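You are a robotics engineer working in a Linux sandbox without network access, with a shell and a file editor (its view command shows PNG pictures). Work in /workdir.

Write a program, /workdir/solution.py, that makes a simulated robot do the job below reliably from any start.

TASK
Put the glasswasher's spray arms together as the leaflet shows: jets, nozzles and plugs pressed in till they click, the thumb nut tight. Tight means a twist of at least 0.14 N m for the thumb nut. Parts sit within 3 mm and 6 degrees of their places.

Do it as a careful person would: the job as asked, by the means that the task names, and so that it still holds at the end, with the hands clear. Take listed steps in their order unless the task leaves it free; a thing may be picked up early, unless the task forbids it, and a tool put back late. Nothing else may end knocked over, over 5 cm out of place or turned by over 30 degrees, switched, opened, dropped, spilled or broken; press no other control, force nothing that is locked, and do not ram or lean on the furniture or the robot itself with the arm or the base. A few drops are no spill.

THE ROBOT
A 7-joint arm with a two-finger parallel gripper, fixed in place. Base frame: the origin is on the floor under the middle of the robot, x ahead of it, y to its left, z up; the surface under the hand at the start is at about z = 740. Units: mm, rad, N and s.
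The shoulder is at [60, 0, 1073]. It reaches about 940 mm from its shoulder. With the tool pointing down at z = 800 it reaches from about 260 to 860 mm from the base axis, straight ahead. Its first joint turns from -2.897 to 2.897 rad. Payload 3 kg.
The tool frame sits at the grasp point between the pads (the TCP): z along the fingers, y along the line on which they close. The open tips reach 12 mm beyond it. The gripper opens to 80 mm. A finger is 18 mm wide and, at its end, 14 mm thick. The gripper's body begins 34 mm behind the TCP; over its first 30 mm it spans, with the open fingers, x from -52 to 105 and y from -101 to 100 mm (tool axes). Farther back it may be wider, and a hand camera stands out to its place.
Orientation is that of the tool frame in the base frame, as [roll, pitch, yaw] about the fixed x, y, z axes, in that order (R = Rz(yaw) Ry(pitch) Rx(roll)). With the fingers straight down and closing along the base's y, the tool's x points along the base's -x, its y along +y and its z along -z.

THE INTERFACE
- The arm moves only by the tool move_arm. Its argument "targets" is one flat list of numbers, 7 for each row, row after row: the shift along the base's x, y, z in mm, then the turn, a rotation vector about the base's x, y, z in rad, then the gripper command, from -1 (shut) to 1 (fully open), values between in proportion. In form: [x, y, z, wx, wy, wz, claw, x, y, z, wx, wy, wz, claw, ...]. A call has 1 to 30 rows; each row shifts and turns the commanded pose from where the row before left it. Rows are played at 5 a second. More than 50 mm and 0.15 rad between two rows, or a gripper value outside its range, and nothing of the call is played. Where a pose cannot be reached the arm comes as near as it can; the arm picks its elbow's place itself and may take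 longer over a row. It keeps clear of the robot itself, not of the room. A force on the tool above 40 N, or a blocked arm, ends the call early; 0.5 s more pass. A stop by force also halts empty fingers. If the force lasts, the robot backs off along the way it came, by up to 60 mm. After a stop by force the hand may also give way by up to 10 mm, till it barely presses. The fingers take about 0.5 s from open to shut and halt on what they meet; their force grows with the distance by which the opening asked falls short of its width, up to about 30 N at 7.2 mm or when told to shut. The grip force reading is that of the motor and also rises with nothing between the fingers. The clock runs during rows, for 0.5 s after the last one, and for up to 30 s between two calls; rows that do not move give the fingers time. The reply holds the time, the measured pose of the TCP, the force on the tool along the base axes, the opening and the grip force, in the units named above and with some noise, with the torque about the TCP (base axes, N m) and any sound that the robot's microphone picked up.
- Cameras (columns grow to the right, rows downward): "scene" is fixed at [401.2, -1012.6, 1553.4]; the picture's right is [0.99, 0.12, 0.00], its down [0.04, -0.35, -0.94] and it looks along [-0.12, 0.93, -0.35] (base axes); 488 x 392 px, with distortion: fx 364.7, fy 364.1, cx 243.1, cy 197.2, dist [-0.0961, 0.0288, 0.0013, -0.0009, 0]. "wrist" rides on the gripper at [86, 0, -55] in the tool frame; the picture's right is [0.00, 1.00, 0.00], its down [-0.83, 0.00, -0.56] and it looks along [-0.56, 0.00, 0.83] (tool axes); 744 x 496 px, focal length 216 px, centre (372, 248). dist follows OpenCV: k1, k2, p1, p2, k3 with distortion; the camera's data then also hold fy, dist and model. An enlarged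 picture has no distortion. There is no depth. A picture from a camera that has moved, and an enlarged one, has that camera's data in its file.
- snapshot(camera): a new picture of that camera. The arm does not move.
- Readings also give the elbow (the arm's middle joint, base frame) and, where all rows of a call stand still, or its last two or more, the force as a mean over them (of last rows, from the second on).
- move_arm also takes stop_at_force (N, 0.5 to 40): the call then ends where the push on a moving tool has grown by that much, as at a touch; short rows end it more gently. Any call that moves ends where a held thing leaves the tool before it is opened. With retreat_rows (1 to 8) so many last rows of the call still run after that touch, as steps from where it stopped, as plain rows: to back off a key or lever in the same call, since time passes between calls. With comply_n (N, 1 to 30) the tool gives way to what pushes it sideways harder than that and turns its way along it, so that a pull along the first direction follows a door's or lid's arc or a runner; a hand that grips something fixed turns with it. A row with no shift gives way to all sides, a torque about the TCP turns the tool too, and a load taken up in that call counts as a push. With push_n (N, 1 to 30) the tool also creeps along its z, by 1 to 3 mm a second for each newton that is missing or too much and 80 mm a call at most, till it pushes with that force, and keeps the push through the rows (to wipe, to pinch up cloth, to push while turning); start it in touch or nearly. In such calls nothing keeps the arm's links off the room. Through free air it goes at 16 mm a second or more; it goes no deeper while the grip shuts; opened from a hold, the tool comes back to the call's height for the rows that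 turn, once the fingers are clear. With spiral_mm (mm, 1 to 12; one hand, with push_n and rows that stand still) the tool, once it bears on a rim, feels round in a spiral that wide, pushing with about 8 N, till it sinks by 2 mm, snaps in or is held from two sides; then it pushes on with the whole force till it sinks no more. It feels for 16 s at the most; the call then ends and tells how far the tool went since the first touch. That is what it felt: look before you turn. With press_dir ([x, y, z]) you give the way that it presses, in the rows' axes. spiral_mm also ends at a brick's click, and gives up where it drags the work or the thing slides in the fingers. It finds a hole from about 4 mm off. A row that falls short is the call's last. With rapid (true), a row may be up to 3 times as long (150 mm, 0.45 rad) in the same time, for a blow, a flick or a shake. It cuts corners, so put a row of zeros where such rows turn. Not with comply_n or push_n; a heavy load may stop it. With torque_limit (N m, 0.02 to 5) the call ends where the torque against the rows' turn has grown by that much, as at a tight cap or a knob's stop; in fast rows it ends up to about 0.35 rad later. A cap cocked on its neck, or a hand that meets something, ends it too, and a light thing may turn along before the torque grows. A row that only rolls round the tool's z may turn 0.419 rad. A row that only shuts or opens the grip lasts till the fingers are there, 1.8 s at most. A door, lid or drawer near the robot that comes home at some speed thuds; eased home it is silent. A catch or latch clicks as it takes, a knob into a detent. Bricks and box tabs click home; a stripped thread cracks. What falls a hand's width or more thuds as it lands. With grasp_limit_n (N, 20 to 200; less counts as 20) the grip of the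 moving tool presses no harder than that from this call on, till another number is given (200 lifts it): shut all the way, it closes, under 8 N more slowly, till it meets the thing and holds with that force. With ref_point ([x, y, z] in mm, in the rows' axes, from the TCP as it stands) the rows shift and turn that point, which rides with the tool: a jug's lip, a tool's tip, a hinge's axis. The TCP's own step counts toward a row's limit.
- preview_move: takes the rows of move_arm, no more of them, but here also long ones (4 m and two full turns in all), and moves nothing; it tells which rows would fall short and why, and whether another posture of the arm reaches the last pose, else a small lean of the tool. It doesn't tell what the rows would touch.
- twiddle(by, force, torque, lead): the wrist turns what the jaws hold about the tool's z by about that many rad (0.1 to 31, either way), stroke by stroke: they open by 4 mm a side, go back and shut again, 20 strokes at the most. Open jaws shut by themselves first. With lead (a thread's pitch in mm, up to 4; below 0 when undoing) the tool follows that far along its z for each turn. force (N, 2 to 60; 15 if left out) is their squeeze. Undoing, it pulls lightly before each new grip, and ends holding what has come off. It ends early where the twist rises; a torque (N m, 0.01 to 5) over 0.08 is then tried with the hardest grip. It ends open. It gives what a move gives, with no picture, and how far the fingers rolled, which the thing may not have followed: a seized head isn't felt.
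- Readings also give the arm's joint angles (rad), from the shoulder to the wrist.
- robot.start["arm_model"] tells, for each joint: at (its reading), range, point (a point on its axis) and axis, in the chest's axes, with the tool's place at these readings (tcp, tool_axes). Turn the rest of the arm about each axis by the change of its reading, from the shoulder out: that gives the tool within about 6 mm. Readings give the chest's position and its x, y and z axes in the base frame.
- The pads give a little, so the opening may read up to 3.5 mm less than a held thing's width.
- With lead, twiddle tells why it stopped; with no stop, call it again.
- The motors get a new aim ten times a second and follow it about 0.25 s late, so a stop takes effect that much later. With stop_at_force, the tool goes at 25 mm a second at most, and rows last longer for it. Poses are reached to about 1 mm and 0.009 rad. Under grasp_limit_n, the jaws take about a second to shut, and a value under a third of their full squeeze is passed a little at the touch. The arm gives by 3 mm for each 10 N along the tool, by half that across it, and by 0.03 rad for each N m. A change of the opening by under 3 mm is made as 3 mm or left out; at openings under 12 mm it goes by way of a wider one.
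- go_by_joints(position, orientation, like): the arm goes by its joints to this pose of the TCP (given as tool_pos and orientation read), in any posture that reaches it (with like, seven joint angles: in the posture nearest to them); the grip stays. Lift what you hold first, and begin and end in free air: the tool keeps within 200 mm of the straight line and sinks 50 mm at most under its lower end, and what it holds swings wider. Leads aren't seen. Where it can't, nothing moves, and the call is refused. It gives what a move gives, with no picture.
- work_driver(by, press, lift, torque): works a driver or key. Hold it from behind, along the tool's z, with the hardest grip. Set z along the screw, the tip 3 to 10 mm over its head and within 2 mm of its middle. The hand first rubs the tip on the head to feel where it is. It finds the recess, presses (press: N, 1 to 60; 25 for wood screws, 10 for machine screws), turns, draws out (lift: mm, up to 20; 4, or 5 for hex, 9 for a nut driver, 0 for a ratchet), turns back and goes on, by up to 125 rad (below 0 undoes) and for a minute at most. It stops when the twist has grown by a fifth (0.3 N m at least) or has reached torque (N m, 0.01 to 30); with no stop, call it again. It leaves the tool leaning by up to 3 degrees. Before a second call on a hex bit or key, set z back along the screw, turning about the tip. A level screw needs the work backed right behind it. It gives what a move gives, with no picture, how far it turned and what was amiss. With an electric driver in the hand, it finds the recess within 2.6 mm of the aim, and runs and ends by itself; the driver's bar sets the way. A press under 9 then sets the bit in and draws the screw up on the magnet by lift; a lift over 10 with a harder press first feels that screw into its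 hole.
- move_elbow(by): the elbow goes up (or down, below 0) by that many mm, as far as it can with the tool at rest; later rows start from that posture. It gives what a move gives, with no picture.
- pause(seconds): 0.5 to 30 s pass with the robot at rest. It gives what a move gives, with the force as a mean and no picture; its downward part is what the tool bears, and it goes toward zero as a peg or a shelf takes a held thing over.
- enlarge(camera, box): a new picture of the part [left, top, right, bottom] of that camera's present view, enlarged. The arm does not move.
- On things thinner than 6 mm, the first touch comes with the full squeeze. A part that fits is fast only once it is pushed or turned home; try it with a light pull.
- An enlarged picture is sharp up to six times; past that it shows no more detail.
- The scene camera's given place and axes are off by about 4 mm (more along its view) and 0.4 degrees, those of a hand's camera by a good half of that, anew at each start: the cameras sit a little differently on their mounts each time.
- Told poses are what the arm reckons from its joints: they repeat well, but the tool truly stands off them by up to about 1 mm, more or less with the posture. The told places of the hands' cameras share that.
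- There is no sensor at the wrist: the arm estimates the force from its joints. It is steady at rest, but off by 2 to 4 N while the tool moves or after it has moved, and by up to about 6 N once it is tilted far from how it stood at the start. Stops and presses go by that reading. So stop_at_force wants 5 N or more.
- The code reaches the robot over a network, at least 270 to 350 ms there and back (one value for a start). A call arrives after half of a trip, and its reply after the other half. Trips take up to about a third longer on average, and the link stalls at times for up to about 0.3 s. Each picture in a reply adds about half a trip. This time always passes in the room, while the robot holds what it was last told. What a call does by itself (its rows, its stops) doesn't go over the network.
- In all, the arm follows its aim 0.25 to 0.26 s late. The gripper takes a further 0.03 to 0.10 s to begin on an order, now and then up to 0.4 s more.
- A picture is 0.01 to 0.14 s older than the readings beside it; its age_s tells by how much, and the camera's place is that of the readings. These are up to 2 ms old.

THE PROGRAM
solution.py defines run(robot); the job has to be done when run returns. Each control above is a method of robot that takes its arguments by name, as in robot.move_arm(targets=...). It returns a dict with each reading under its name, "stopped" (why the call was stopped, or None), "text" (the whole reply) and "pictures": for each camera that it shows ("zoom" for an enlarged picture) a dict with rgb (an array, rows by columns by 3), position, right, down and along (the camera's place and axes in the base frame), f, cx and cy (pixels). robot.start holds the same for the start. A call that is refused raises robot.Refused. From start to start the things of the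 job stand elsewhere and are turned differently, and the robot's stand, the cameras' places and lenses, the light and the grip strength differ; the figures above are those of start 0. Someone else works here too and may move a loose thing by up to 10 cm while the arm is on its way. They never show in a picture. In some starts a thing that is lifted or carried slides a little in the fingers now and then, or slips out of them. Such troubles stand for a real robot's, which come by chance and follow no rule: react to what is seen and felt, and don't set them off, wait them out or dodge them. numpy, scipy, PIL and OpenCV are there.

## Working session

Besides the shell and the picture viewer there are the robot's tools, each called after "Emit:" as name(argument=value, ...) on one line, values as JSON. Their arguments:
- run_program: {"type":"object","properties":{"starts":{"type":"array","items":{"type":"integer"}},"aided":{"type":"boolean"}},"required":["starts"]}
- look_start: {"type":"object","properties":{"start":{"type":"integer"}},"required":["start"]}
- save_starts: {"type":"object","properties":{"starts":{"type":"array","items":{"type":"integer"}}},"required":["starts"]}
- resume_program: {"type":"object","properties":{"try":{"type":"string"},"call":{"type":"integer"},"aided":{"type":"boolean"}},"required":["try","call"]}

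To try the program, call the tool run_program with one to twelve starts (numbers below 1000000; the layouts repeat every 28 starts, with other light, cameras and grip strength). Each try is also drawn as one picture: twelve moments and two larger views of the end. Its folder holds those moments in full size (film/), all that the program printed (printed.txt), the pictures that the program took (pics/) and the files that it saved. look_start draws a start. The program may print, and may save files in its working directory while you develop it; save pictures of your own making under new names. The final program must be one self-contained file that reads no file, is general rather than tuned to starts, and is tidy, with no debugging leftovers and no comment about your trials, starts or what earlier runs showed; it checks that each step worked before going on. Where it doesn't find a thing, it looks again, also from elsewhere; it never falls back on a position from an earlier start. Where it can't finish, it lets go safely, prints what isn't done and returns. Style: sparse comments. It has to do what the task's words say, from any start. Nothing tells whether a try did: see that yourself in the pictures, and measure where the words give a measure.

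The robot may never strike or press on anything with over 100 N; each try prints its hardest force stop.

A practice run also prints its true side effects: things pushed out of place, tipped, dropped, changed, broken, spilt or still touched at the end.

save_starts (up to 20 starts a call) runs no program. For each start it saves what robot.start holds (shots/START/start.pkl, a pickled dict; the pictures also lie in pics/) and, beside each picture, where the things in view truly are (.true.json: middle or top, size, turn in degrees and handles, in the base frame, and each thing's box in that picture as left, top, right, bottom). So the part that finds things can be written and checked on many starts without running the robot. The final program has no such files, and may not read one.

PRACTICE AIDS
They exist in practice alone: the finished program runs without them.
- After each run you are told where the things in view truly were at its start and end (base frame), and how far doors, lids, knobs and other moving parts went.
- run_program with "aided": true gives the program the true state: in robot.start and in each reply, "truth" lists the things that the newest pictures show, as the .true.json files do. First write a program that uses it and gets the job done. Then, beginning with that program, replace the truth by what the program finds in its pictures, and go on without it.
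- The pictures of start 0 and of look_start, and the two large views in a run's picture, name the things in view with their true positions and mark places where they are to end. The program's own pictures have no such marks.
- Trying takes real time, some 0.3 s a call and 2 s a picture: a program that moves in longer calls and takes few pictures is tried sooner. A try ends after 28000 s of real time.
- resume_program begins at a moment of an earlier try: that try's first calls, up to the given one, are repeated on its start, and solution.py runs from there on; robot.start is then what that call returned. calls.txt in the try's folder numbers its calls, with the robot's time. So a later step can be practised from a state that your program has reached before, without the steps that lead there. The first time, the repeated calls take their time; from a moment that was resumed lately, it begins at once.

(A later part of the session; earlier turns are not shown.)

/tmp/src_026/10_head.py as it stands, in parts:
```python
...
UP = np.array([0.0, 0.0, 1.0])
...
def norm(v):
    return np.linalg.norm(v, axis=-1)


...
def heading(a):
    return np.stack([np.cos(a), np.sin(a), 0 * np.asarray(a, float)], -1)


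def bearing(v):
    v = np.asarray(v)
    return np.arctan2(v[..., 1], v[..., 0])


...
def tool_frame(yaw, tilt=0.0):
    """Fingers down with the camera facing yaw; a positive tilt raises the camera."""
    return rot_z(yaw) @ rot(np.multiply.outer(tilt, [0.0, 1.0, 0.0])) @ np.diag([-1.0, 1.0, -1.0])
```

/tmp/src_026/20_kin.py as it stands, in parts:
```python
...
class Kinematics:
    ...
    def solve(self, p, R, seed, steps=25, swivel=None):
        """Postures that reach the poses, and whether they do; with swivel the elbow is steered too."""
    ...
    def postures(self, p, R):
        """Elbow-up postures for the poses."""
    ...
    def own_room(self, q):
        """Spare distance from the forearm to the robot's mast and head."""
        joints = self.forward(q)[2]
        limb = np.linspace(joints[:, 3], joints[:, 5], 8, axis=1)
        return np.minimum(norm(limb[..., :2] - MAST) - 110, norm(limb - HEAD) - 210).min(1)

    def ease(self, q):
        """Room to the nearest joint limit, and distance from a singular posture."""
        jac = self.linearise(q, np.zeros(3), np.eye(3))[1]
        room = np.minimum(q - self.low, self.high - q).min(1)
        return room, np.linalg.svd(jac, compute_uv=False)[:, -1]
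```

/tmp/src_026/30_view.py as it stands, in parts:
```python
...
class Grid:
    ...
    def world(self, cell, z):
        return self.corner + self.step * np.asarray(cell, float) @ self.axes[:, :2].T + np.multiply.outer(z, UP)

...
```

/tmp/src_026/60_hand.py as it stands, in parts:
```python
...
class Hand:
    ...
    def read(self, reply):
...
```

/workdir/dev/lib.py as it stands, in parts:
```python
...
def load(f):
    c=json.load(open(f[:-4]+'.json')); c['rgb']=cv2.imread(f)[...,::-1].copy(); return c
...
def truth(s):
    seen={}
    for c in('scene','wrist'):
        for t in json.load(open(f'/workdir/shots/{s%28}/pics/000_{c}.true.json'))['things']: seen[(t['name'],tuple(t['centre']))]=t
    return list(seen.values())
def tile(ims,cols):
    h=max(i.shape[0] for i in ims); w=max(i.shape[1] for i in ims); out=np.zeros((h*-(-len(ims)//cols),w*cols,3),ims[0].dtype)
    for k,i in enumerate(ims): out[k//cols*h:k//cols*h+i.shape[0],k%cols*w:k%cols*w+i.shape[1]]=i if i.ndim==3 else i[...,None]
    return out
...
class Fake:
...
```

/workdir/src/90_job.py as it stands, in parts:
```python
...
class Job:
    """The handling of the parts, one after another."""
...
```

```bash
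cd /workdir && cat dev/lib.py dev/trace.py dev/lg.sh dev/build.sh; ls runs/026_start58 | head -30; cat runs/026_start58/log.txt | head -40
```

```text
import glob,json,pickle,time,os,sys
exec(''.join(open(f).read() for f in sorted(glob.glob('/workdir/src/*.py'))))
np.set_printoptions(precision=2,suppress=True,linewidth=200)
def load(f):
    c=json.load(open(f[:-4]+'.json')); c['rgb']=cv2.imread(f)[...,::-1].copy(); return c
def save(f,im):
    im=np.asarray(im)
    if im.dtype!=np.uint8: im=np.clip(im*140,0,255).astype(np.uint8)
    cv2.imwrite(f,im[...,::-1] if im.ndim==3 else im)
def truth(s):
    seen={}
    for c in('scene','wrist'):
        for t in json.load(open(f'/workdir/shots/{s%28}/pics/000_{c}.true.json'))['things']: seen[(t['name'],tuple(t['centre']))]=t
    return list(seen.values())
def tile(ims,cols):
    h=max(i.shape[0] for i in ims); w=max(i.shape[1] for i in ims); out=np.zeros((h*-(-len(ims)//cols),w*cols,3),ims[0].dtype)
    for k,i in enumerate(ims): out[k//cols*h:k//cols*h+i.shape[0],k%cols*w:k%cols*w+i.shape[1]]=i if i.ndim==3 else i[...,None]
    return out
def draw(v,things,others=(),im=None,col=(255,0,255)):
    im=v.raw.copy() if im is None else im
    for t in things:
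        for u in v.project(visible_edges(t,v,others)[0]): cv2.circle(im,tuple(np.round(u*8).astype(int)),6,col,-1,cv2.LINE_AA,3)
    return im
def dims(make,x,sets,reaches=(3,2,1.5,1,1,.7,.7,.5),lens=None,slack=level(20,1,.1,.003)):
    """sets: list of (thing, views)"""
    from scipy.spatial import cKDTree
    x=np.array(x,float); x0=x.copy(); n=len(x); z0=[t.pos.copy() for t,_ in sets]
    for reach in reaches:
        S=make(*x); P=[make(*(x+.004*np.eye(n)[i])) for i in range(n)]; T=cKDTree(S.edges[:,0]); J=[];O=[];W=[]
        N=n+6*len(sets)+6
        for k,(t,vs) in enumerate(sets):
            t.shape=S
            for v in vs:
                p,m,o,w,px=match_edges(t,v,reach)
                if not len(p): continue
                i=T.query(t.local(p))[1]; j=np.zeros((len(p),N))
                for c,q in enumerate(P):
                    if len(q.edges)==len(S.edges): j[:,c]=(((q.edges[i,0]-S.edges[i,0])@t.R.T)*m).sum(1)/.004
                j[:,n+6*k:n+6*k+6]=np.c_[m,np.cross(p-t.pos,m)]
                if lens: j[:,-6:]=-np.c_[np.cross(p-v.eye,m)@v.axes/200,m@v.axes]
                J.append(j);O.append(o);W.append(w/np.hypot(.1,.3*px)**2/9)
        J,O,W=map(np.concatenate,(J,O,W)); s=np.zeros(N); pr=np.diag(1/np.r_[np.ones(n)*2,np.tile(slack,len(sets)),np.ones(6)]**2)
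        d=np.r_[x-x0,np.concatenate([np.r_[t.pos-z,rotvec(t.R@rot_z(t.yaw).T)] for (t,_),z in zip(sets,z0)]),np.zeros(6)]
        for wd in(2,3,4):
            w=W/(1+((O-J@s)/(reach/wd))**2)**2; H=J.T*w@J+pr; s=np.linalg.solve(H,J.T@(w*O)-pr@d)
        x+=s[:n]
        for k,(t,vs) in enumerate(sets):
            t.pos=t.pos+s[n+6*k:n+6*k+3]; t.R=rot(s[n+6*k+3:n+6*k+6])@t.R
        if lens:
            lens.error=lens.error+s[-6:]
            for t,vs in sets:
                for v in vs: v.mount(lens.error)
    print(make.__name__,dict(zip(make.__code__.co_varnames,np.round(x,2).tolist())),'sd',np.sqrt(np.diag(np.linalg.inv(H)))[:n],'med',np.median(abs(O)).round(3),[t.pos for t,_ in sets][:3],lens.error if lens else '')
    return x
def views(d,lens=None):
    L=lens or Lens(); out=[]
    for tag,pos,R,w,told,f,c,png in pickle.load(open(d+'/views.pkl','rb')):
        v=View(dict(rgb=cv2.imdecode(png,1),position=told[0],right=told[1][:,0],down=told[1][:,1],along=told[1][:,2],f=f,cx=c[0]+.5,cy=c[1]+.5),L)
        v.hide([Thing(fingers(w),pos,R),Thing(HAND_FRONT,pos,R)],2.5); v.tag=tag; v.hand=(pos,R,w); out.append(v)
    if lens is None: balance(out[0],out[0].raw[465:])
    return out
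SH={s.name:s for s in(JET,PLUG,NOZZLE,BUSH,SPACER,WASHER,NUT,HUB,WASH_ARM,RINSE_ARM)}; SH.update(tray=TRAY,rack=RACK,leaflet=LEAFLET)
def crop(v,t,size=110,half=22,name=None,others=(),dots=True):
    c=head_middle(t) if hasattr(t.shape,'band') else t.pos; u=v.project(c); k=size/2/(half*v.f/max(v.depth(c),1))
    im=np.clip(v.raw*v.lens.gain*150,0,255).astype(np.uint8) if name is None else np.repeat(np.clip(v.map(name)*170,0,255).astype(np.uint8)[...,None],3,2)
    M=np.array([[k,0,size/2-k*u[0]],[0,k,size/2-k*u[1]]]); im=cv2.warpAffine(im,M,(size,size),flags=cv2.INTER_CUBIC)
    if dots:
      for p in v.project(visible_edges(t,v,others)[0]):
        p=np.round(M@np.r_[p,1]).astype(int)
        if 0<=p.min() and p.max()<size: im[p[1],p[0]]=(255,0,255) if t.shape.colour!='red' else (0,255,0)
    return im
SH.update(table=TABLE.shape)
def unpk(t):
    if t is None: return None
    if isinstance(t[0],str): return TABLE if t[0]=='table' else Thing(SH[t[0]],t[1],t[2])
    s=Shape(); s.blocks=t[0]; return Thing(s,t[1],t[2])
class Fake:
    class Refused(Exception): pass
    def __init__(s,n): s.start=pickle.load(open(f'/workdir/shots/{n%28}/start.pkl','rb'))
def job_from(W,n=0):
    J=Job(Fake(n)); B=J.bench; B.fixtures=[unpk(t) for t in W['fixtures']]; B.loose=[unpk(t) for t in W['loose']]
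    B.trays=[t for t in B.fixtures if t.shape is TRAY]; B.rack=([t for t in B.fixtures if t.shape is RACK]+[None])[0]; B.stand=unpk(W['stand'])
    for t in W['mounted']: B.add_mounted(unpk(t))
    B.wanted={SH[k]:v for k,v in W['wanted'].items()}; J.hand.q=W['q']; J.hand.load=unpk(W['load']); J.hand.lens.error=W['err']; J.hand.lens.gain=W['gain']
    return J
def moment(d,n):
    pos,R,w,told,f,c,err,gain,jpg,W=pickle.load(open(f'/workdir/runs/{d}/v{n:04d}.pkl','rb'))
    J=job_from(W,int(d.split('start')[1].split('_')[0])); H=J.hand; H.pos,H.R,H.width=pos,R,w
    v=View(dict(rgb=cv2.imdecode(jpg,1)[...,::-1].copy(),position=told[0],right=told[1][:,0],down=told[1][:,1],along=told[1][:,2],f=f,cx=c[0]+.5,cy=c[1]+.5),H.lens)
    v.hide([H.body(),Thing(HAND_FRONT,pos,R)],1.2); return J,v
def shots(d,a=0,b=9999): return [n for n in sorted(int(f[-8:-4]) for f in glob.glob(f'/workdir/runs/{d}/v*.pkl')) if a<=n<=b]
def overlay(d,n,dots=True):
    J,v=moment(d,n); B=J.bench; im=v.raw.copy()
    if dots:
        ld=[J.hand.carried()] if J.hand.load else []
        im=draw(v,[B.stand,*[t for t in B.loose+B.fixtures if len(t.shape.edges)]],ld,im); im=draw(v,ld,(),im,(0,255,255))
    cv2.putText(im,str(n),(5,25),0,.9,(255,0,0),2); return im
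def sheet(d,ns,cols=3,k=.6,dots=True): save('/workdir/pics/m.png',cv2.resize(tile([overlay(d,n,dots) for n in ns],cols),None,fx=k,fy=k,interpolation=cv2.INTER_AREA))


# ---- development tracing
import pickle, time, traceback, functools
np.set_printoptions(precision=2, suppress=True, linewidth=220)
_L = []
def log(*a):
    if not _L: _L.append(open('log.txt', 'w'))
    print(*a, file=_L[0], flush=True)
def _nm(t): return getattr(t.shape, 'name', 'x')
def _ds(t): return f"{_nm(t)} {t.pos.round(1)} t{np.degrees(np.arccos(np.clip(t.axis[2], -1, 1))):.0f} s{t.support:.2f}"
_S = SimpleNamespace(n=0, clock=0, calls=0, job=None, pics=0)
def _wrap(cls, name, after=None, before=None):
    f = getattr(cls, name)
    @functools.wraps(f)
    def g(self, *a, **k):
        b = before(self, *a, **k) if before else None; t = time.process_time()
        try: r = f(self, *a, **k)
        except Retry as e:
            if not getattr(e, 'told', 0): log(f'[{_S.calls}] RETRY in {name}: {e} | {_S.job.hand.pos} w{_S.job.hand.width} {_S.job.hand.stopped}'); e.told = 1
            raise
        if after:
            m = after(self, r, b, *a, **k)
            if m: log(f'[{_S.calls}] {name}:', m, f'({time.process_time() - t:.0f}s)' if time.process_time() - t > 3 else '')
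        return r
    setattr(cls, name, g)
def _read(self, r, b, reply):
    _S.calls += 1; _S.clock = reply.get('clock', 0)
    if len(_L) < 2: log('start'); _L.append(open('full.txt', 'w'))
    print(f'[{_S.calls}] {_S.clock} {self.pos} F{self.force} M{np.array(reply.get("moment", 0))} w{self.width} {(self.stopped or "")[:40]}', file=_L[1], flush=True)
    h = [l for l in reply.get('text', '').split('\n') if 'heard' in l]
    if self.stopped or h or 'rolled' in self.text: return f'{self.pos} F{self.force} w{self.width} {(self.stopped or "")[:70]} {h or ""}'
_wrap(Hand, 'read', _read)
def _look(self, v, b, *a, **k):
    _S.calls += 1; v.n = _S.calls
    pickle.dump((self.pos, self.R, self.width, v.told, v.f, v.centre, self.lens.error, self.lens.gain, cv2.imencode('.jpg', v.raw[..., ::-1], [1, 97])[1], _world()), open(f'v{v.n:04d}.pkl', 'wb'))
_SH = {**{s: s.name for s in (*KIT, HUB)}, TRAY: 'tray', RACK: 'rack', LEAFLET: 'leaflet', TABLE.shape: 'table'}
def _pk(t): return t and (_SH.get(t.shape, t.shape.blocks), t.pos, t.R)
def _world():
    B = _S.job.bench
    return dict(fixtures=[_pk(t) for t in B.fixtures], loose=[_pk(t) for t in B.loose], mounted=[_pk(t) for t in B.mounted], stand=_pk(B.stand), load=_pk(B.hand.load), wanted={s.name: n for s, n in B.wanted.items()}, q=B.hand.q, err=B.hand.lens.error, gain=B.hand.lens.gain)
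_wrap(Hand, 'look', _look)
def _survey(self, r, b):
    pickle.dump(_world(), open('world.pkl', 'wb'))
    return f'clock {_S.clock} cal {self.hand.lens.error} rack s{self.rack.support:.2f} hub {self.stand.pos} s{self.stand.support:.2f} fixtures {len(self.fixtures)} missing {[s.name for s in KIT if self.missing(s)]}\n  ' + '\n  '.join(_ds(t) for t in self.loose)
_wrap(Bench, 'survey', _survey)
_wrap(Bench, 'scan', lambda s, r, b, m, h, *a: f'{m} {h} new: {[_ds(t) for t in s.loose if t not in b]} gone: {[_ds(t) for t in b if t not in s.loose]}', lambda s, *a: s.loose[:])
_wrap(Bench, 'follow_loose', lambda s, r, b, p, v: f'{r} d{p.pos - b.pos} a{np.degrees(norm(rotvec(p.R @ b.R.T))):.1f} s{p.support:.2f}', lambda s, p, v: p.copy())
_wrap(Bench, 'follow_stand', lambda s, r, b, *a: f'{r} d{s.stand.pos - b.pos} r{np.degrees(rotvec(s.stand.R @ b.R.T))} s{s.stand.support:.2f}', lambda s, *a: s.stand.copy())
_wrap(Bench, 'find_stand', lambda s, r, b: _ds(s.stand))
def _tl(R): return round(np.degrees(np.arctan2(R[2, 0], -R[2, 2])))
_wrap(Job, 'next_plan', lambda s, p, b, *a: f'===== clock {_S.clock} {_ds(p.part)} cost {p.cost:.2f} w{p.grip.width:.0f} tilts {_tl(p.part.R @ p.take_turn)}/{_tl(p.target.R @ p.held.R.T)} held {p.held.pos.round(0)} lift {p.lift} seat {p.seat.pos[:2].round(0) if p.seat else None} at {p.target.pos.round(0)}')
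_wrap(Job, 'take', lambda s, r, b: f'w{s.hand.width}')
_wrap(Job, 'look_past_load', lambda s, r, b, v: f'd{s.hand.load.pos - s.gripped.pos} r{np.degrees(rotvec(s.hand.load.R @ s.gripped.R.T))[1]:.1f} s{s.hand.load.support:.2f}')
_wrap(Job, 'lower_in', lambda s, r, b, e, n: f'{r} {n} height {s.height_over(s.plan.seat):.1f} F{s.hand.force}')
_wrap(Job, 'press_home', lambda s, r, b, seat: f'{s.hand.clicks > b} {_nm(seat)} {seat.pos[:2].round(0)}', lambda s, seat: s.hand.clicks)
_wrap(Job, 'bring')
_wrap(Job, 'seated', lambda s, r, b, *a: f'{r} {_ds(_S.fit)} d{_S.fit.pos - s.bench.placed(a[0]).pos}')
_wrap(Job, 'screw_down', lambda s, r, b: s.hand.text.replace('\n', ' | ')[:500])
_wrap(Hand, 'trace', lambda s, r, b, q: 'REFUSED go_by_joints')
_wrap(Window, 'fit', lambda s, r, b, *a, **k: setattr(_S, 'fit', r))
_fit = fit
def fit(*a, **k): _S.fit = _fit(*a, **k); return _S.fit
for _n in ('set_down', 'mount', 'put_back'): _wrap(Job, _n)
_init = Job.__init__
def _new(self, robot): _S.job = self; _S.calls = -1; _init(self, robot)
Job.__init__ = _new
_run = run
def run(robot):
    try: _run(robot)
    except Exception: log(traceback.format_exc()); print('EXCEPTION')
    log('END clock', _S.clock, 'cpu', round(time.process_time()))
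#!/bin/bash
# usage: lg.sh dir [from to] : brief log
f=/workdir/runs/$1/log.txt
if [ -n "$2" ]; then awk -v a=$2 -v b=$3 '{n=substr($1,2)+0} /^\[[0-9]+\]/ && n>=a && n<=b' $f; else grep -E "${P:-RETRY|False|END|Error|find_stand|thud|left the|File}" $f; fi | sed 's/  */ /g; s/\[ /[/g; s/follow_//; s/look_past_//; s/stopped in row [0-9]*: the force on the tool changed[^|]*/TOUCH/; s/wash //g; s/rinse nozzle/nozzle/g; s/end plug/plug/g; s/===== //'"; s/'//g" | cut -c1-${W:-210}
#!/bin/bash
cd /workdir; cat src/*.py dev/trace.py "$@" > solution.py; python3 -c "import ast;ast.parse(open('solution.py').read())"
calls.txt
film
film.png
full.txt
log.txt
pics
printed.txt
solution.py
v0002.pkl
v0004.pkl
v0006.pkl
v0008.pkl
v0010.pkl
start
END clock 17.4 cpu 3
```

```bash
cd /workdir && cat runs/026_start58/full.txt; cat runs/026_start58/calls.txt | cut -c1-220; cat > /tmp/a.py <<'E'
exec(open('/workdir/dev/lib.py').read())
for s in range(28):
    st=pickle.load(open(f'/workdir/shots/{s}/start.pkl','rb'))
    T=truth(s)
    tr=[t for t in T if 'tray' in t['name']]
    foot=np.array(st['chest position'])
    print(s,np.round(st['tool_pos']),round(float(bearing(np.array(st['tool_pos']))),2),foot,[(t['name'],round(float(bearing(np.array(t['centre']))),2),round(float(norm(np.array(t['centre'][:2]))))) for t in tr], round(float(bearing(np.array(st['chest axes'][0]))),2))
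E
python3 /tmp/a.py
```

```text
[0] 0.0 [-184.7  471.5 1050.7] F[0. 0. 0.] M[0. 0. 0.] w80.0 
[1] 3.7 [ 304.7  341.8 1240. ] F[0.3 2.  1.1] M[-0.39  0.15 -0.02] w80.0 
[3] 6.6 [ 447.   163.1 1239.6] F[0.4 2.5 1.8] M[-0.52  0.09 -0.12] w80.0 
[5] 9.5 [ 474.7  -63.1 1239.8] F[-0.2  3.   1.7] M[-0.31  0.1  -0.04] w80.0 
[7] 12.6 [ 380.8 -271.3 1240. ] F[0.7 1.4 1.3] M[-0.17  0.   -0.06] w80.0 
[9] 15.4 [ 191.7 -398.6 1239.8] F[0.5 0.3 1.8] M[-0.15  0.06  0.05] w80.0 
[11] 17.4 [ 192.1 -398.4 1239.9] F[0.6 0.5 1.8] M[-0.18  0.08  0.05] w80.0 
1 3.7 s go_by_joints
2 4.1 s snapshot
3 6.6 s go_by_joints
4 7.0 s snapshot
5 9.5 s go_by_joints
6 9.9 s snapshot
7 12.6 s go_by_joints
8 12.9 s snapshot
9 15.4 s go_by_joints
10 15.8 s snapshot
11 17.4 s move_arm
0 [238. 413. 998.] 1.05 [  -0.     0.1 1073.1] [] 0.0
1 [ 525.  178. 1025.] 0.33 [  -0.     0.1 1072.8] [] 0.0
2 [ 383.  298. 1090.] 0.66 [   0.1    0.1 1073.1] [] -0.0
3 [ 427.  -24. 1093.] -0.06 [  -0.     0.1 1073.1] [] 0.0
4 [ 395.  113. 1079.] 0.28 [   0.2    0.1 1073.1] [] 0.0
5 [ 215.  314. 1019.] 0.97 [  -0.   -0. 1073.] [] 0.0
6 [-125.  469. 1062.] 1.83 [  -0.     0.1 1072.8] [] -0.0
7 [ 232.  415. 1031.] 1.06 [  -0.     0.1 1072.8] [] -0.0
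8 [ 155.  425. 1008.] 1.22 [  -0.1    0.  1073.2] [] -0.0
9 [ -17.  500. 1051.] 1.6 [   0.1    0.1 1073. ] [] -0.0
10 [ 401.   45. 1023.] 0.11 [  -0.     0.2 1073.1] [] 0.0
11 [ 352.  435. 1075.] 0.89 [   0.    -0.1 1073. ] [] -0.0
12 [ 440.  204. 1056.] 0.43 [  -0.2   -0.  1073.2] [] 0.0
13 [294. 462. 992.] 1.0 [   0.     0.1 1073.1] [] 0.0
14 [ 434.  216. 1011.] 0.46 [   0.2    0.  1073.1] [] 0.0
15 [ 53. 377. 994.] 1.43 [   0.1    0.  1073.1] [] -0.0
16 [ 381.  301. 1023.] 0.67 [   0.2   -0.1 1073. ] [] 0.0
17 [ 229.  362. 1060.] 1.01 [  -0.1   -0.  1073.1] [] 0.0
18 [ 381.  410. 1045.] 0.82 [   0.1   -0.  1073. ] [] 0.0
19 [ 519.  205. 1055.] 0.38 [   0.1   -0.2 1073. ] [] -0.0
20 [  55.  514. 1006.] 1.46 [  -0.     0.1 1073.1] [] 0.0
21 [ 473.  213. 1043.] 0.42 [   0.1   -0.1 1073. ] [] 0.0
22 [  96.  402. 1064.] 1.34 [  -0.1   -0.  1073.2] [] 0.0
23 [ 403.  389. 1024.] 0.77 [  -0.    0. 1073.] [] 0.0
24 [ 396.  281. 1060.] 0.62 [   0.    -0.1 1072.9] [] 0.0
25 [ 65. 519. 989.] 1.45 [  -0.2   -0.  1073.1] [] -0.0
26 [ 337.  447. 1059.] 0.92 [   0.    -0.  1073.1] [] 0.0
27 [ 484.  -88. 1038.] -0.18 [   0.2    0.1 1072.9] [] 0.0
```

```bash
cd /workdir && cat > /tmp/a.py <<'E'
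exec(open('/workdir/dev/lib.py').read())
J=Job(Fake(2)); arm=J.hand.arm; foot=J.bench.foot
for r,z,t in ((420,1240,.05),(480,1200,0.0),(540,1180,-.1),(480,1140,.05),(560,1120,-.1)):
    out=[]
    for way in np.arange(-2.8,2.81,.2):
        p=foot+r*heading(way)+z*UP; R=tool_frame(way,t)
        q,ok=arm.postures(p[None],R[None])
        out.append(f'{way:.1f}:{"Y" if ok[0] else "n"}{arm.own_room(q)[0]:.0f}')
    print(r,z,' '.join(out))
import glob
for d in sorted(glob.glob('runs/02[456]_start*')):
    try:
        W=pickle.load(open(d+'/world.pkl','rb'))
    except Exception: continue
    tr=[t for t in W['fixtures'] if isinstance(t[0],str) and t[0]=='tray']
    s=int(d.split('start')[1])
    l=open(d+'/full.txt').readline()
    print(s,s%28,l[8:32],[(round(float(bearing(t[1]-foot)),2),round(float(norm((t[1]-foot)[:2])))) for t in tr], W['stand'][1][:2])
E
python3 /tmp/a.py
```

```text
420 1240 -2.8:Y28 -2.6:Y54 -2.4:Y75 -2.2:Y79 -2.0:Y71 -1.8:Y64 -1.6:Y57 -1.4:Y51 -1.2:Y47 -1.0:Y44 -0.8:Y43 -0.6:Y44 -0.4:Y46 -0.2:Y50 0.0:Y56 0.2:Y63 0.4:Y70 0.6:Y78 0.8:Y77 1.0:Y69 1.2:Y52 1.4:Y29 1.6:n-49 1.8:n-66 2.0:n-80 2.2:n-85 2.4:n-72 2.6:n-34 2.8:Y5
480 1200 -2.8:Y43 -2.6:Y63 -2.4:Y78 -2.2:Y80 -2.0:Y79 -1.8:Y79 -1.6:Y79 -1.4:Y79 -1.2:Y79 -1.0:Y79 -0.8:Y79 -0.6:Y79 -0.4:Y79 -0.2:Y79 0.0:Y79 0.2:Y79 0.4:Y79 0.6:Y79 0.8:Y80 1.0:Y74 1.2:Y61 1.4:Y41 1.6:Y15 1.8:n-40 2.0:n-52 2.2:n-85 2.4:n-74 2.6:n-17 2.8:Y21
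540 1180 -2.8:Y54 -2.6:Y70 -2.4:Y81 -2.2:Y89 -2.0:Y95 -1.8:Y101 -1.6:Y106 -1.4:Y110 -1.2:Y113 -1.0:Y114 -0.8:Y115 -0.6:Y115 -0.4:Y113 -0.2:Y110 0.0:Y106 0.2:Y101 0.4:Y96 0.6:Y90 0.8:Y83 1.0:Y76 1.2:Y65 1.4:Y47 1.6:Y24 1.8:n-23 2.0:n-38 2.2:n-62 2.4:n-85 2.6:n-37 2.8:Y14
480 1140 -2.8:Y52 -2.6:Y69 -2.4:Y78 -2.2:Y82 -2.0:Y84 -1.8:Y86 -1.6:Y87 -1.4:Y89 -1.2:Y90 -1.0:Y90 -0.8:Y91 -0.6:Y90 -0.4:Y90 -0.2:Y89 0.0:Y88 0.2:Y86 0.4:Y84 0.6:Y82 0.8:Y80 1.0:Y78 1.2:Y68 1.4:Y51 1.6:Y31 1.8:n-17 2.0:n-30 2.2:n-77 2.4:n-83 2.6:n-24 2.8:Y35
560 1120 -2.8:Y63 -2.6:Y75 -2.4:Y88 -2.2:Y99 -2.0:Y109 -1.8:Y118 -1.6:Y126 -1.4:Y132 -1.2:Y137 -1.0:Y140 -0.8:Y141 -0.6:Y140 -0.4:Y138 -0.2:Y133 0.0:Y127 0.2:Y119 0.4:Y110 0.6:Y100 0.8:Y90 1.0:Y79 1.2:Y68 1.4:Y54 1.6:Y36 1.8:Y4 2.0:n-11 2.2:n-44 2.4:n-97 2.6:n-56 2.8:Y1
40 12 [ 465.8  133.6 1003.8] F [(0.32, 662), (1.31, 692)] [476.88 519.87]
41 13 [170.8 392.7 999. ] F[0. [(1.13, 649), (2.13, 713)] [  4.05 685.29]
42 14 [ 232.7  472.5 1092.1] F [(0.49, 674), (1.39, 790)] [444.5  626.92]
43 15 [ 141.8  457.7 1026.7] F [(1.05, 673), (2.0, 669)] [ 65.06 583.34]
44 16 [ 40.3 478.8 986.6] F[0. [(1.22, 677), (2.04, 723)] [  6.59 659.31]
45 17 [252.9 337.  995.3] F[0. [(0.98, 664), (2.06, 611)] [ 61.75 544.29]
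46 18 [517.4  69.1 988.7] F[0. [(0.39, 642), (1.4, 719)] [362.77 444.17]
47 19 [-132.5  474.3 1078.6] F [(1.04, 682), (2.05, 681)] [ 35.98 640.75]
48 20 [ 389.3  290.  1064.1] F [(1.12, 651), (2.13, 701)] [ 30.21 663.28]
49 21 [-154.2  460.7 1025.8] F [(1.13, 595), (2.16, 646)] [ 21.53 544.38]
50 22 [ 382.7  408.3 1053.2] F [(1.09, 716), (1.96, 714)] [ 98.99 603.47]
51 23 [ 380.3  301.5 1005.2] F [(0.44, 579), (1.42, 683)] [432.41 532.96]
40 12 [ 465.8  133.6 1003.8] F [(0.32, 662), (1.31, 693)] [476.99 519.23]
42 14 [ 232.7  472.5 1092.1] F [(0.49, 674), (1.39, 790)] [444.31 626.93]
52 24 [ 386.2  321.5 1008.6] F [(0.44, 578), (1.45, 697)] [377.26 462.26]
53 25 [ 397.7  277.4 1027.3] F [(1.23, 638), (2.16, 706)] [ 18.89 649.32]
54 26 [ 160.8  368.3 1034.8] F [(1.06, 672), (2.07, 689)] [ 31.33 579.44]
55 27 [ 210.2  477.8 1037.3] F [(0.32, 572), (1.47, 657)] [335.72 487.18]
56 0 [316.4 368.  993.6] F[0. [(0.42, 689), (1.32, 774)] [483.77 576.5 ]
57 1 [516.9 183.2 985.3] F[0. [(0.48, 622), (1.39, 728)] [297.58 482.17]
59 3 [ 382.8  408.4 1010.7] F [(0.39, 642), (1.25, 691)] [488.58 525.1 ]
60 4 [ 214.1  421.  1071.8] F [(0.4, 532), (1.54, 689)] [387.78 486.56]
61 5 [ 425.3  101.4 1083.4] F [(0.51, 720), (1.37, 818)] [499.42 552.32]
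62 6 [ 423.7  236.6 1064. ] F [(1.09, 716), (2.06, 719)] [ 69.14 608.19]
63 7 [ 406.3  265.2 1070.9] F [(1.0, 692), (1.95, 634)] [155.23 541.78]
64 8 [ 143.4  397.5 1091.5] F [(1.16, 696), (2.07, 710)] [-14.14 628.79]
65 9 [ 456.9  162.2 1013.4] F [(1.09, 604), (2.18, 670)] [ 60.93 549.13]
```

```bash
cd /workdir && P="next_plan|RETRY|END|scan|survey|thud" W=260 dev/lg.sh 026_start54 | tail -40 | cut -c1-260 | head -24; sed -n 1,25p runs/026_start54/log.txt | cut -c1-200
```

```text
[93] scan: [178.84 454.53 752.53] 70 new: [jet [182.7 454.9 750.7] t90 s0.91] gone: [] 
[93] next_plan: clock 198.3 jet [182.7 454.9 750.7] t90 s0.91 cost 1.52 w21 tilts -22/68 held [-9. 0. 12.] lift 3.0 seat [-73. 0.] at [-5. 517. 808.] 
[126] next_plan: clock 255.2 jet [213.9 568.2 755.4] t180 s0.98 cost 1.36 w21 tilts -30/46 held [-3. 0. 4.] lift 0.8 seat None at [179. 475. 753.] (15s)
[157] scan: [178.84 474.53 752.53] 70 new: [jet [182.9 474.3 750.7] t91 s0.94] gone: [] 
[157] next_plan: clock 325.1 jet [182.9 474.3 750.7] t91 s0.94 cost 1.57 w21 tilts -23/68 held [-9. 0. 12.] lift 3.0 seat [73. 0.] at [68. 644. 807.] 
[192] next_plan: clock 385.4 jet [446.5 589.9 752.3] t0 s0.96 cost 0.39 w21 tilts 12/12 held [-1. 0. 14.] lift 3.0 seat [40. 0.] at [51. 615. 807.] 
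[221] next_plan: clock 430.2 jet [245.6 634.5 748.3] t0 s0.96 cost 0.43 w21 tilts 12/12 held [-1. 0. 14.] lift 3.0 seat [-40. 0.] at [11. 546. 808.] 
[251] next_plan: clock 479.9 jet [364.2 505.5 757.2] t0 s0.96 cost 0.23 w21 tilts 0/0 held [0. 0. 16.] lift 1.0 seat [106. 0.] at [84. 671. 808.] 
[283] next_plan: clock 529.5 jet [364.2 460.7 757.2] t0 s0.95 cost 0.22 w21 tilts 0/0 held [0. 0. 14.] lift 1.0 seat [-106. 0.] at [-26. 491. 807.] 
[311] next_plan: clock 571.5 plug [420.3 800.9 754.4] t180 s0.98 cost 2.55 w24 tilts 37/-32 held [1. 0. 4.] lift 0.8 seat None at [179. 474. 755.] (7s)
[326] scan: [420.28 800.93 754.41] 130 new: [thrust washer [534.1 690.8 738.6] t0 s0.89, plug [477.7 813.5 754.5] t180 s0.96] gone: [thrust washer [534. 690.1 738.7] t0 s0.88, plug [420.3 800.9 754.4] t180 s0.98] 
[326] RETRY in take: the part is not where it was | [372.6 693.6 916.5] w30.0 None
[326] next_plan: clock 608.5 plug [390.5 629.8 752. ] t0 s0.95 cost 0.08 w24 tilts 0/0 held [0. 0. 14.] lift 1.0 seat [139. 0.] at [106. 698. 808.] (17s)
[357] next_plan: clock 671.2 arm spacer [468.8 675. 742.6] t0 s0.88 cost 0.12 w44 tilts -22/-22 held [4. 0. 19.] lift 0.8 seat None at [179. 474. 739.] (36s)
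[382] scan: [179.21 474.49 739.3 ] 70 new: [arm spacer [177.3 473.2 739.6] t0 s0.75] gone: [] 
[382] next_plan: clock 747.8 thrust washer [534.1 690.8 738.6] t0 s0.89 cost 1.42 w34 tilts 30/30 held [-8. 0. 15.] lift 0.8 seat None at [199. 594. 739.] (30s)
[408] scan: [199.21 594.49 739.3 ] 70 new: [thrust washer [199.8 593. 739.5] t0 s0.84] gone: [] 
[410] scan: [477.72 813.48 754.53] 70 new: [] gone: [] 
[410] RETRY in next_plan: there is no way to take the plug | [450.3 759. 876.8] w40.0 None
[414] scan: [477.72 813.48 754.53] 70 new: [] gone: [] 
[414] RETRY in next_plan: there is no way to take the plug | [450.1 759.3 876.6] w40.0 None
[418] scan: [477.72 813.48 754.53] 70 new: [] gone: [] 
[418] RETRY in next_plan: there is no way to take the plug | [450.3 759.5 876.7] w40.0 None
[422] scan: [477.72 813.48 754.53] 70 new: [] gone: [] 
start
[18] survey: clock 26.5 cal [-0.27  0.46 -0.1  -1.45 -2.5   2.64] rack s0.89 hub [ 31.33 579.44 739.36] s0.87 fixtures 6 missing []
  wash arm [-216.7  602.9  743.4] t0 s0.77
  rinse arm [-318.8  574.   743.9] t0 s0.97
  bearing bush [321.9 720.8 743.5] t0 s0.89
  arm spacer [468.8 675.  742.6] t0 s0.88
  thrust washer [534.  690.1 738.7] t0 s0.88
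  thumb nut [313.8 615.4 744.4] t0 s0.80
  wash jet [213.9 568.2 755.4] t180 s0.98
  wash jet [218.8 748.9 755.4] t180 s0.98
  wash jet [245.6 634.5 748.3] t0 s0.96
  wash jet [446.5 589.9 752.3] t0 s0.96
  wash jet [364.2 505.5 757.2] t0 s0.96
  wash jet [364.2 460.7 757.2] t0 s0.95
  end plug [420.3 800.9 754.4] t180 s0.98
  end plug [390.5 629.8 752. ] t0 s0.95
  rinse nozzle [499.3 522.5 761.5] t180 s0.97
  rinse nozzle [414.  460.4 757.2] t0 s0.97
  rinse nozzle [488.9 428.8 752.2] t90 s0.96
  rinse nozzle [363.4 432.2 752.7] t91 s0.94 (16s)
[18] next_plan: ===== clock 26.5 bearing bush [321.9 720.8 743.5] t0 s0.89 cost 2.15 w40 tilts 45/45 held [-10.   0.  14.] lift 0.7 seat [0. 0.] at [ 31. 579. 775.] (5s)
[21] follow_loose: True d[-0.82 -0.4   0.08] a0.0 s1.00 
[23] follow_loose: True d[ 0.07 -0.07 -0.04] a0.0 s1.00 
[27] take: w38.9 
[30] look_past_load: d[-0.84  0.59 -1.24] r-0.0 s0.89 
```

View /workdir/runs/026_start54/film.png

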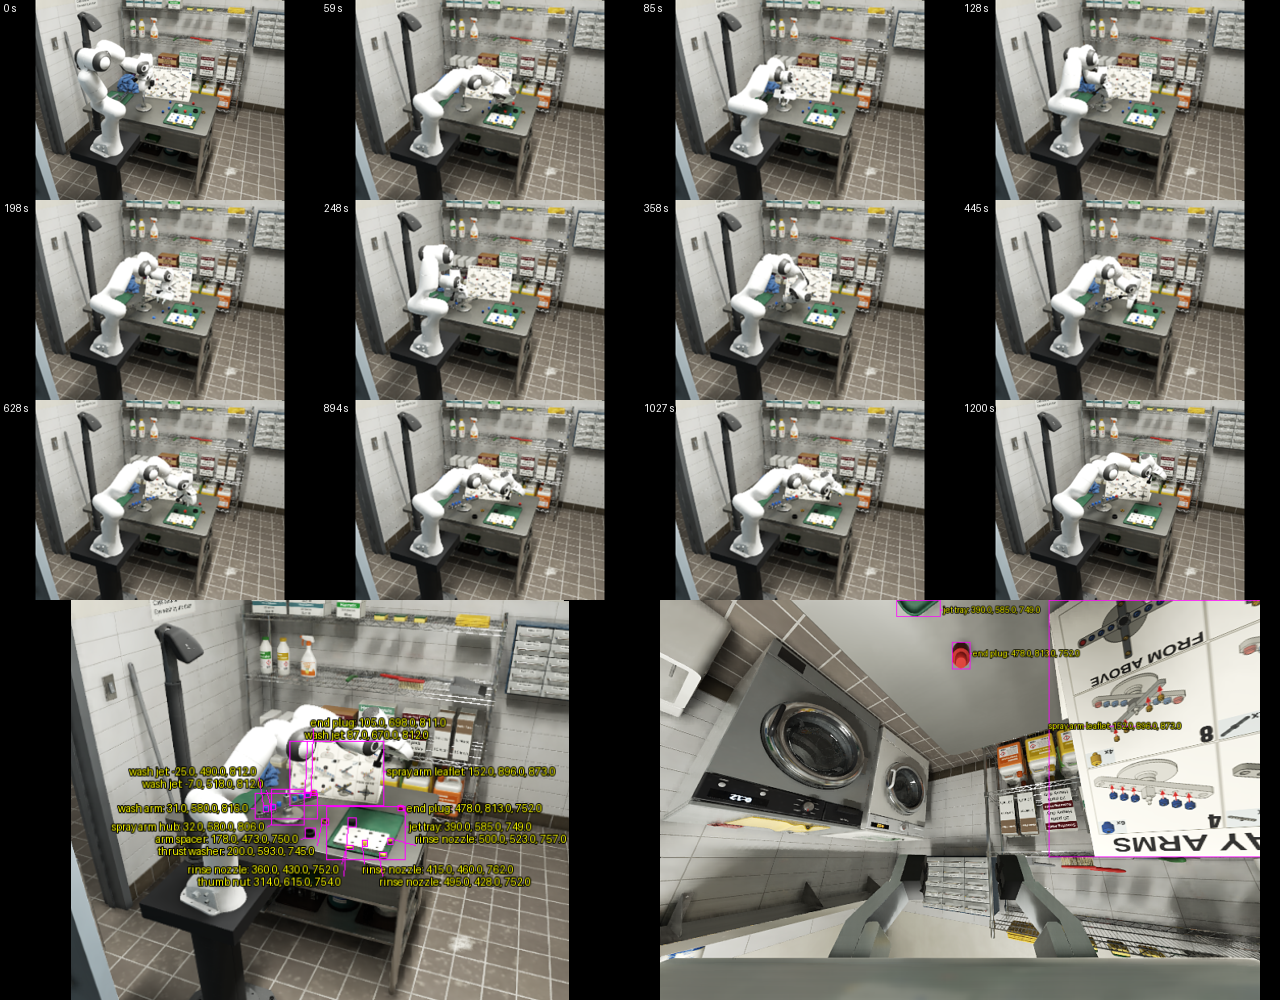

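```bash
cd /workdir && cat > /tmp/a.py <<'E'
exec(open('/workdir/dev/lib.py').read())
J=Job(Fake(2)); arm=J.hand.arm; foot=J.bench.foot
print(arm.low,arm.high,arm.shoulder)
for az in (1.1,):
  for tilt in (0,20,30,40,45,50,55,60,65,70,75,80):
    out=[]
    for yaw,sg in ((0,-1),(np.pi,1)):
        rs=np.arange(760,960,2.); R=np.tile(tool_frame(az+yaw,np.radians(sg*tilt)),(len(rs),1,1))
        p=foot+rs[:,None]*heading(az)+752*UP
        q,ok=arm.postures(p,R); lim,poise=arm.ease(q)
        a,ok2=arm.solve(p+65*UP,R,q,10)
        g=ok&ok2&(lim>.07)&(poise>.035)
        out.append((np.round(R[0][:,2]@heading(az),2),rs[ok].max() if ok.any() else 0,rs[g].max() if g.any() else 0, q[ok][-1] if ok.any() else 0, poise[ok][-1].round(3) if ok.any() else 0))
    print(tilt,*out)
E
python3 /tmp/a.py; cat > /tmp/b.py <<'E'
exec(open('/workdir/dev/lib.py').read())
for d in sorted(glob.glob('runs/02[456]_start*')):
    try: W=pickle.load(open(d+'/world.pkl','rb'))
    except Exception: continue
    r=sorted([(round(float(norm((t[1]-[60,0,0])[:2]))),t[0]) for t in W['loose']])[::-1]
    print(d[5:],r[:4])
E
python3 /tmp/b.py; grep -h "not where it was" -B1 runs/02[0-9]_start*/log.txt | grep scan | cut -c1-330 | head -40
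```

```text
[-2.86 -1.73 -2.86  0.1  -2.86 -0.58 -3.65] [2.86 1.73 2.86 3.04 2.86 3.12 2.08] [  60.1     0.09 1073.1 ]
0 (np.float64(0.0), np.float64(798.0), np.float64(796.0), array([ 1.1 ,  1.45,  0.  ,  0.52, -0.  ,  1.18,  0.  ]), np.float64(0.017)) (np.float64(0.0), np.float64(798.0), np.float64(796.0), array([ 1.1 ,  1.44,  0.  ,  0.53, -0.  ,  1.17, -3.14]), np.float64(0.019))
20 (np.float64(0.34), np.float64(856.0), np.float64(854.0), array([ 1.1 ,  1.53,  0.  ,  0.47, -0.  ,  0.79,  0.  ]), np.float64(0.0)) (np.float64(0.34), np.float64(856.0), np.float64(854.0), array([ 1.1 ,  1.53,  0.  ,  0.47, -0.  ,  0.79, -3.14]), np.float64(0.0))
30 (np.float64(0.5), np.float64(876.0), np.float64(872.0), array([ 1.1 ,  1.55,  0.  ,  0.52, -0.  ,  0.55,  0.  ]), np.float64(0.017)) (np.float64(0.5), np.float64(876.0), np.float64(872.0), array([ 1.1 ,  1.55,  0.  ,  0.51, -0.  ,  0.55, -3.14]), np.float64(0.015))
40 (np.float64(0.64), np.float64(886.0), np.float64(884.0), array([ 1.1 ,  1.62,  0.  ,  0.47, -0.  ,  0.35,  0.  ]), np.float64(0.0)) (np.float64(0.64), np.float64(886.0), np.float64(884.0), array([ 1.1 ,  1.62,  0.  ,  0.47, -0.  ,  0.35, -3.14]), np.float64(0.0))
45 (np.float64(0.71), np.float64(888.0), np.float64(886.0), array([ 1.1 ,  1.65,  0.  ,  0.47, -0.  ,  0.24,  0.  ]), np.float64(0.0)) (np.float64(0.71), np.float64(888.0), np.float64(886.0), array([ 1.1 ,  1.65,  0.  ,  0.47, -0.  ,  0.24, -3.14]), np.float64(0.001))
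50 (np.float64(0.77), np.float64(888.0), np.float64(886.0), array([ 1.1 ,  1.68,  0.  ,  0.47, -0.  ,  0.12,  0.  ]), np.float64(0.0)) (np.float64(0.77), np.float64(888.0), np.float64(886.0), array([ 1.1 ,  1.68,  0.  ,  0.47, -0.  ,  0.12, -3.14]), np.float64(0.0))
55 (np.float64(0.82), np.float64(884.0), np.float64(884.0), array([ 1.1 ,  1.65, -0.  ,  0.57, -0.  , -0.04,  0.  ]), np.float64(0.036)) (np.float64(0.82), np.float64(884.0), np.float64(884.0), array([ 1.1 ,  1.65, -0.  ,  0.57, -0.  , -0.04, -3.14]), np.float64(0.036))
60 (np.float64(0.87), np.float64(878.0), np.float64(876.0), array([ 1.1 ,  1.66, -0.  ,  0.6 ,  0.  , -0.17,  0.  ]), np.float64(0.049)) (np.float64(0.87), np.float64(878.0), np.float64(876.0), array([ 1.1 ,  1.66, -0.  ,  0.6 ,  0.  , -0.17, -3.14]), np.float64(0.049))
65 (np.float64(0.91), np.float64(870.0), np.float64(868.0), array([ 1.1 ,  1.69,  0.  ,  0.62,  0.  , -0.3 , -0.  ]), np.float64(0.054)) (np.float64(0.91), np.float64(870.0), np.float64(868.0), array([ 1.1 ,  1.69,  0.  ,  0.62,  0.  , -0.3 , -3.14]), np.float64(0.054))
70 (np.float64(0.94), np.float64(858.0), 0, array([ 1.1 ,  1.69,  0.  ,  0.67,  0.  , -0.44, -0.  ]), np.float64(0.072)) (np.float64(0.94), np.float64(858.0), 0, array([ 1.1 ,  1.69,  0.  ,  0.67,  0.  , -0.44, -3.14]), np.float64(0.072))
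75 (np.float64(0.97), 0, 0, 0, 0) (np.float64(0.97), 0, 0, 0, 0)
80 (np.float64(0.98), 0, 0, 0, 0) (np.float64(0.98), 0, 0, 0, 0)
024_start40 [(852, 'wash jet'), (794, 'wash jet'), (781, 'thumb nut'), (765, 'wash jet')]
024_start41 [(824, 'thumb nut'), (798, 'wash jet'), (774, 'end plug'), (739, 'end plug')]
024_start42 [(847, 'end plug'), (822, 'thumb nut'), (812, 'rinse arm'), (810, 'wash jet')]
024_start43 [(833, 'thrust washer'), (796, 'thumb nut'), (780, 'wash jet'), (761, 'arm spacer')]
024_start44 [(816, 'end plug'), (799, 'wash jet'), (788, 'thrust washer'), (776, 'wash jet')]
024_start45 [(810, 'arm spacer'), (805, 'wash jet'), (782, 'end plug'), (772, 'bearing bush')]
024_start46 [(868, 'wash jet'), (786, 'end plug'), (778, 'rinse arm'), (773, 'thumb nut')]
024_start47 [(833, 'thumb nut'), (757, 'wash jet'), (750, 'thrust washer'), (737, 'arm spacer')]
024_start48 [(819, 'thumb nut'), (778, 'end plug'), (760, 'arm spacer'), (724, 'rinse arm')]
024_start49 [(781, 'end plug'), (741, 'bearing bush'), (722, 'wash jet'), (701, 'wash jet')]
024_start50 [(865, 'thumb nut'), (820, 'end plug'), (805, 'wash jet'), (796, 'thrust washer')]
024_start51 [(737, 'end plug'), (733, 'rinse arm'), (724, 'wash jet'), (710, 'thrust washer')]
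025_start40 [(851, 'wash jet'), (793, 'wash jet'), (781, 'thumb nut'), (764, 'wash jet')]
025_start42 [(846, 'end plug'), (822, 'thumb nut'), (812, 'rinse arm'), (810, 'wash jet')]
025_start52 [(732, 'wash jet'), (724, 'end plug'), (722, 'rinse arm'), (709, 'thrust washer')]
025_start53 [(827, 'wash jet'), (773, 'wash jet'), (769, 'end plug'), (757, 'thumb nut')]
026_start54 [(878, 'end plug'), (837, 'thrust washer'), (789, 'arm spacer'), (767, 'bearing bush')]
026_start55 [(759, 'end plug'), (688, 'rinse arm'), (684, 'thumb nut'), (662, 'wash jet')]
026_start56 [(847, 'end plug'), (794, 'rinse arm'), (782, 'thrust washer'), (778, 'bearing bush')]
026_start57 [(763, 'wash jet'), (759, 'thumb nut'), (753, 'rinse arm'), (735, 'thrust washer')]
026_start59 [(802, 'end plug'), (792, 'wash jet'), (759, 'wash jet'), (742, 'end plug')]
026_start60 [(728, 'wash jet'), (718, 'rinse arm'), (686, 'end plug'), (671, 'wash arm')]
026_start61 [(858, 'thumb nut'), (854, 'wash jet'), (844, 'rinse arm'), (834, 'thrust washer')]
026_start62 [(882, 'wash jet'), (880, 'wash jet'), (845, 'thrust washer'), (833, 'thumb nut')]
026_start63 [(873, 'wash jet'), (837, 'thumb nut'), (825, 'wash jet'), (767, 'thrust washer')]
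026_start64 [(866, 'arm spacer'), (818, 'wash jet'), (802, 'thumb nut'), (794, 'wash jet')]
026_start65 [(795, 'end plug'), (768, 'wash jet'), (762, 'thumb nut'), (701, 'wash jet')]
[283] scan: [356.48 510.75 752.18] 130 new: ['wash jet [351.9 511.9 753. ] t48 s0.82', 'end plug [322.5 560.1 757.4] t0 s0.89', 'rinse nozzle [268.9 520.4 757.4] t0 s0.91', 'rinse nozzle [242.4 444.6 753.5] t90 s0.87', 'rinse nozzle [330.3 438.1 753.9] t88 s0.85'] gone: ['wash jet [356.5 510.8 752.2] t0 s0.77', 'end plug [322.5 
[103] scan: [277.63 624.81 745.06] 260 new: ['wash arm [280.6 624.8 741.8] t0 s0.75'] gone: ['wash arm [277.6 624.8 745.1] t0 s0.58'] 
[682] scan: [208.64 697.27 744.97] 260 new: ['rinse arm [212.  697.3 742.2] t0 s0.87'] gone: ['rinse arm [208.6 697.3 745. ] t0 s0.75'] (5s)
[327] scan: [472.64 308.15 759.32] 130 new: ['wash jet [432.2 347.1 755.5] t180 s0.97', 'end plug [552.2 367.7 752.2] t0 s0.96'] gone: ['wash jet [472.6 308.1 759.3] t0 s0.96', 'end plug [551.2 369.2 752.3] t0 s0.95'] 
[515] scan: [836.02 338.45 752.92] 130 new: [] gone: [] 
[521] scan: [836.02 338.45 752.92] 130 new: [] gone: [] 
[527] scan: [836.02 338.45 752.92] 130 new: [] gone: [] 
[533] scan: [836.02 338.45 752.92] 130 new: [] gone: [] 
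[539] scan: [836.02 338.45 752.92] 130 new: [] gone: [] 
[545] scan: [836.02 338.45 752.92] 130 new: [] gone: [] 
[551] scan: [836.02 338.45 752.92] 130 new: [] gone: [] 
[557] scan: [836.02 338.45 752.92] 130 new: [] gone: [] 
[563] scan: [836.02 338.45 752.92] 130 new: [] gone: [] 
[569] scan: [836.02 338.45 752.92] 130 new: [] gone: [] 
[575] scan: [836.02 338.45 752.92] 130 new: [] gone: [] 
[581] scan: [836.02 338.45 752.92] 130 new: [] gone: [] 
[587] scan: [836.02 338.45 752.92] 130 new: [] gone: [] 
[687] scan: [417.21 711.55 744.83] 130 new: ['thumb nut [418.5 712.  744.9] t0 s0.77'] gone: ['thumb nut [417.2 711.5 744.8] t0 s0.86'] 
[513] scan: [256.88 475.55 756.02] 130 new: ['rinse nozzle [254.  471.5 761.5] t131 s0.94', 'rinse nozzle [365.7 511.7 757.8] t0 s0.92'] gone: ['rinse nozzle [364.9 511.  757.5] t0 s0.96', 'rinse nozzle [256.9 475.6 756. ] t104 s0.91'] 
[404] scan: [741.54 211.29 758.19] 130 new: ['arm spacer [688.  247.5 743.4] t0 s0.93', 'thumb nut [785.7 265.7 744.2] t0 s0.74', 'end plug [817.3 211.2 748.1] t0 s0.97', 'end plug [716.7 194.1 758.4] t180 s0.94', 'rinse nozzle [650.3 136.2 757.1] t0 s0.96'] gone: ['arm spacer [687.6 248.2 742.7] t0 s0.96', 'thumb nut [785.4 265
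[103] scan: [336.63 600.   756.81] 130 new: ['arm spacer [441.  630.9 742.9] t0 s0.87', 'wash jet [335.7 682.6 752.2] t0 s0.97', 'wash jet [381.1 508.4 757.2] t0 s0.96', 'wash jet [349.4 587.4 753.6] t87 s0.94', 'end plug [282.6 488.4 759.1] t0 s0.96', 'rinse nozzle [430.8 510.4 757.3] t0 s0.96'] gone: ['arm spacer [441.2 630.9 
[608] scan: [434.74 426.68 755.08] 130 new: ['rinse nozzle [431.3 426.1 754.2] t97 s0.96', 'rinse nozzle [431.3 510.4 757.3] t0 s0.96'] gone: ['rinse nozzle [434.7 426.7 755.1] t86 s0.90', 'rinse nozzle [430.8 510.4 757.3] t0 s0.96'] 
[399] scan: [311.25 432.23 759.14] 130 new: ['rinse nozzle [362.  426.5 752.1] t89 s0.93', 'rinse nozzle [416.7 460.5 757.4] t0 s0.92', 'rinse nozzle [313.  432.6 750.4] t57 s0.92', 'rinse nozzle [366.7 505.9 757.3] t0 s0.90'] gone: ['rinse nozzle [365.9 505.7 757.1] t0 s0.97', 'rinse nozzle [311.2 432.2 759.1] t90 s0.96', 'rins
[728] scan: [371.77 732.8  742.35] 130 new: ['thrust washer [330.7 652.8 743.2] t0 s0.88', 'thumb nut [476.5 758.  744.4] t0 s0.78'] gone: ['thrust washer [371.8 732.8 742.4] t0 s0.88', 'thumb nut [476.7 758.2 743.4] t0 s0.77'] 
[326] scan: [420.28 800.93 754.41] 130 new: ['thrust washer [534.1 690.8 738.6] t0 s0.89', 'end plug [477.7 813.5 754.5] t180 s0.96'] gone: ['thrust washer [534.  690.1 738.7] t0 s0.88', 'end plug [420.3 800.9 754.4] t180 s0.98'] 
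[383] scan: [213.79 633.3  740.24] 260 new: ['rinse arm [212.6 639.6 738.1] t0 s0.51'] gone: ['rinse arm [213.8 633.3 740.2] t0 s0.50'] 
[787] scan: [296.91 537.37 740.88] 130 new: ['thumb nut [297.2 537.3 740.8] t0 s0.50'] gone: ['thumb nut [296.9 537.4 740.9] t0 s0.59'] 
[799] scan: [297.19 537.3  740.79] 130 new: ['thumb nut [297.1 537.3 740.7] t0 s0.52'] gone: ['thumb nut [297.2 537.3 740.8] t0 s0.50'] 
[812] scan: [297.14 537.33 740.66] 130 new: ['thumb nut [297.1 537.3 740.9] t0 s0.51'] gone: ['thumb nut [297.1 537.3 740.7] t0 s0.52'] 
[824] scan: [297.12 537.27 740.88] 130 new: ['thumb nut [297.1 537.4 740.8] t0 s0.50'] gone: ['thumb nut [297.1 537.3 740.9] t0 s0.51'] 
[837] scan: [297.05 537.38 740.75] 130 new: ['thumb nut [297.2 537.2 741.1] t0 s0.50'] gone: ['thumb nut [297.1 537.4 740.8] t0 s0.50'] 
[849] scan: [297.21 537.24 741.09] 130 new: ['thumb nut [297.2 537.3 740.5] t0 s0.52'] gone: ['thumb nut [297.2 537.2 741.1] t0 s0.50'] 
[862] scan: [297.18 537.35 740.53] 130 new: ['thumb nut [297.2 537.5 741. ] t0 s0.56'] gone: ['thumb nut [297.2 537.3 740.5] t0 s0.52'] 
[473] scan: [346.17 474.78 756.59] 130 new: ['rinse nozzle [414.7 557.1 757.6] t0 s0.95', 'rinse nozzle [364.6 557.  757.5] t0 s0.95', 'rinse nozzle [351.6 472.3 759.4] t125 s0.94'] gone: ['rinse nozzle [365.  557.  757.4] t0 s0.96', 'rinse nozzle [414.9 557.1 757.5] t0 s0.96', 'rinse nozzle [346.2 474.8 756.6] t110 s0.92'] 
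[257] scan: [270.03 444.79 766.03] 130 new: ['wash jet [335.2 366.9 759.1] t0 s0.97', 'wash jet [324.3 426.4 767.2] t90 s0.96', 'end plug [226.8 405.  750.7] t3 s0.97', 'rinse nozzle [364.1 455.9 756.9] t0 s0.96', 'rinse nozzle [364.2 410.9 756.9] t0 s0.96', 'rinse nozzle [367.1 380.1 751.5] t89 s0.94'] gone: ['end plug [227.4 4
```

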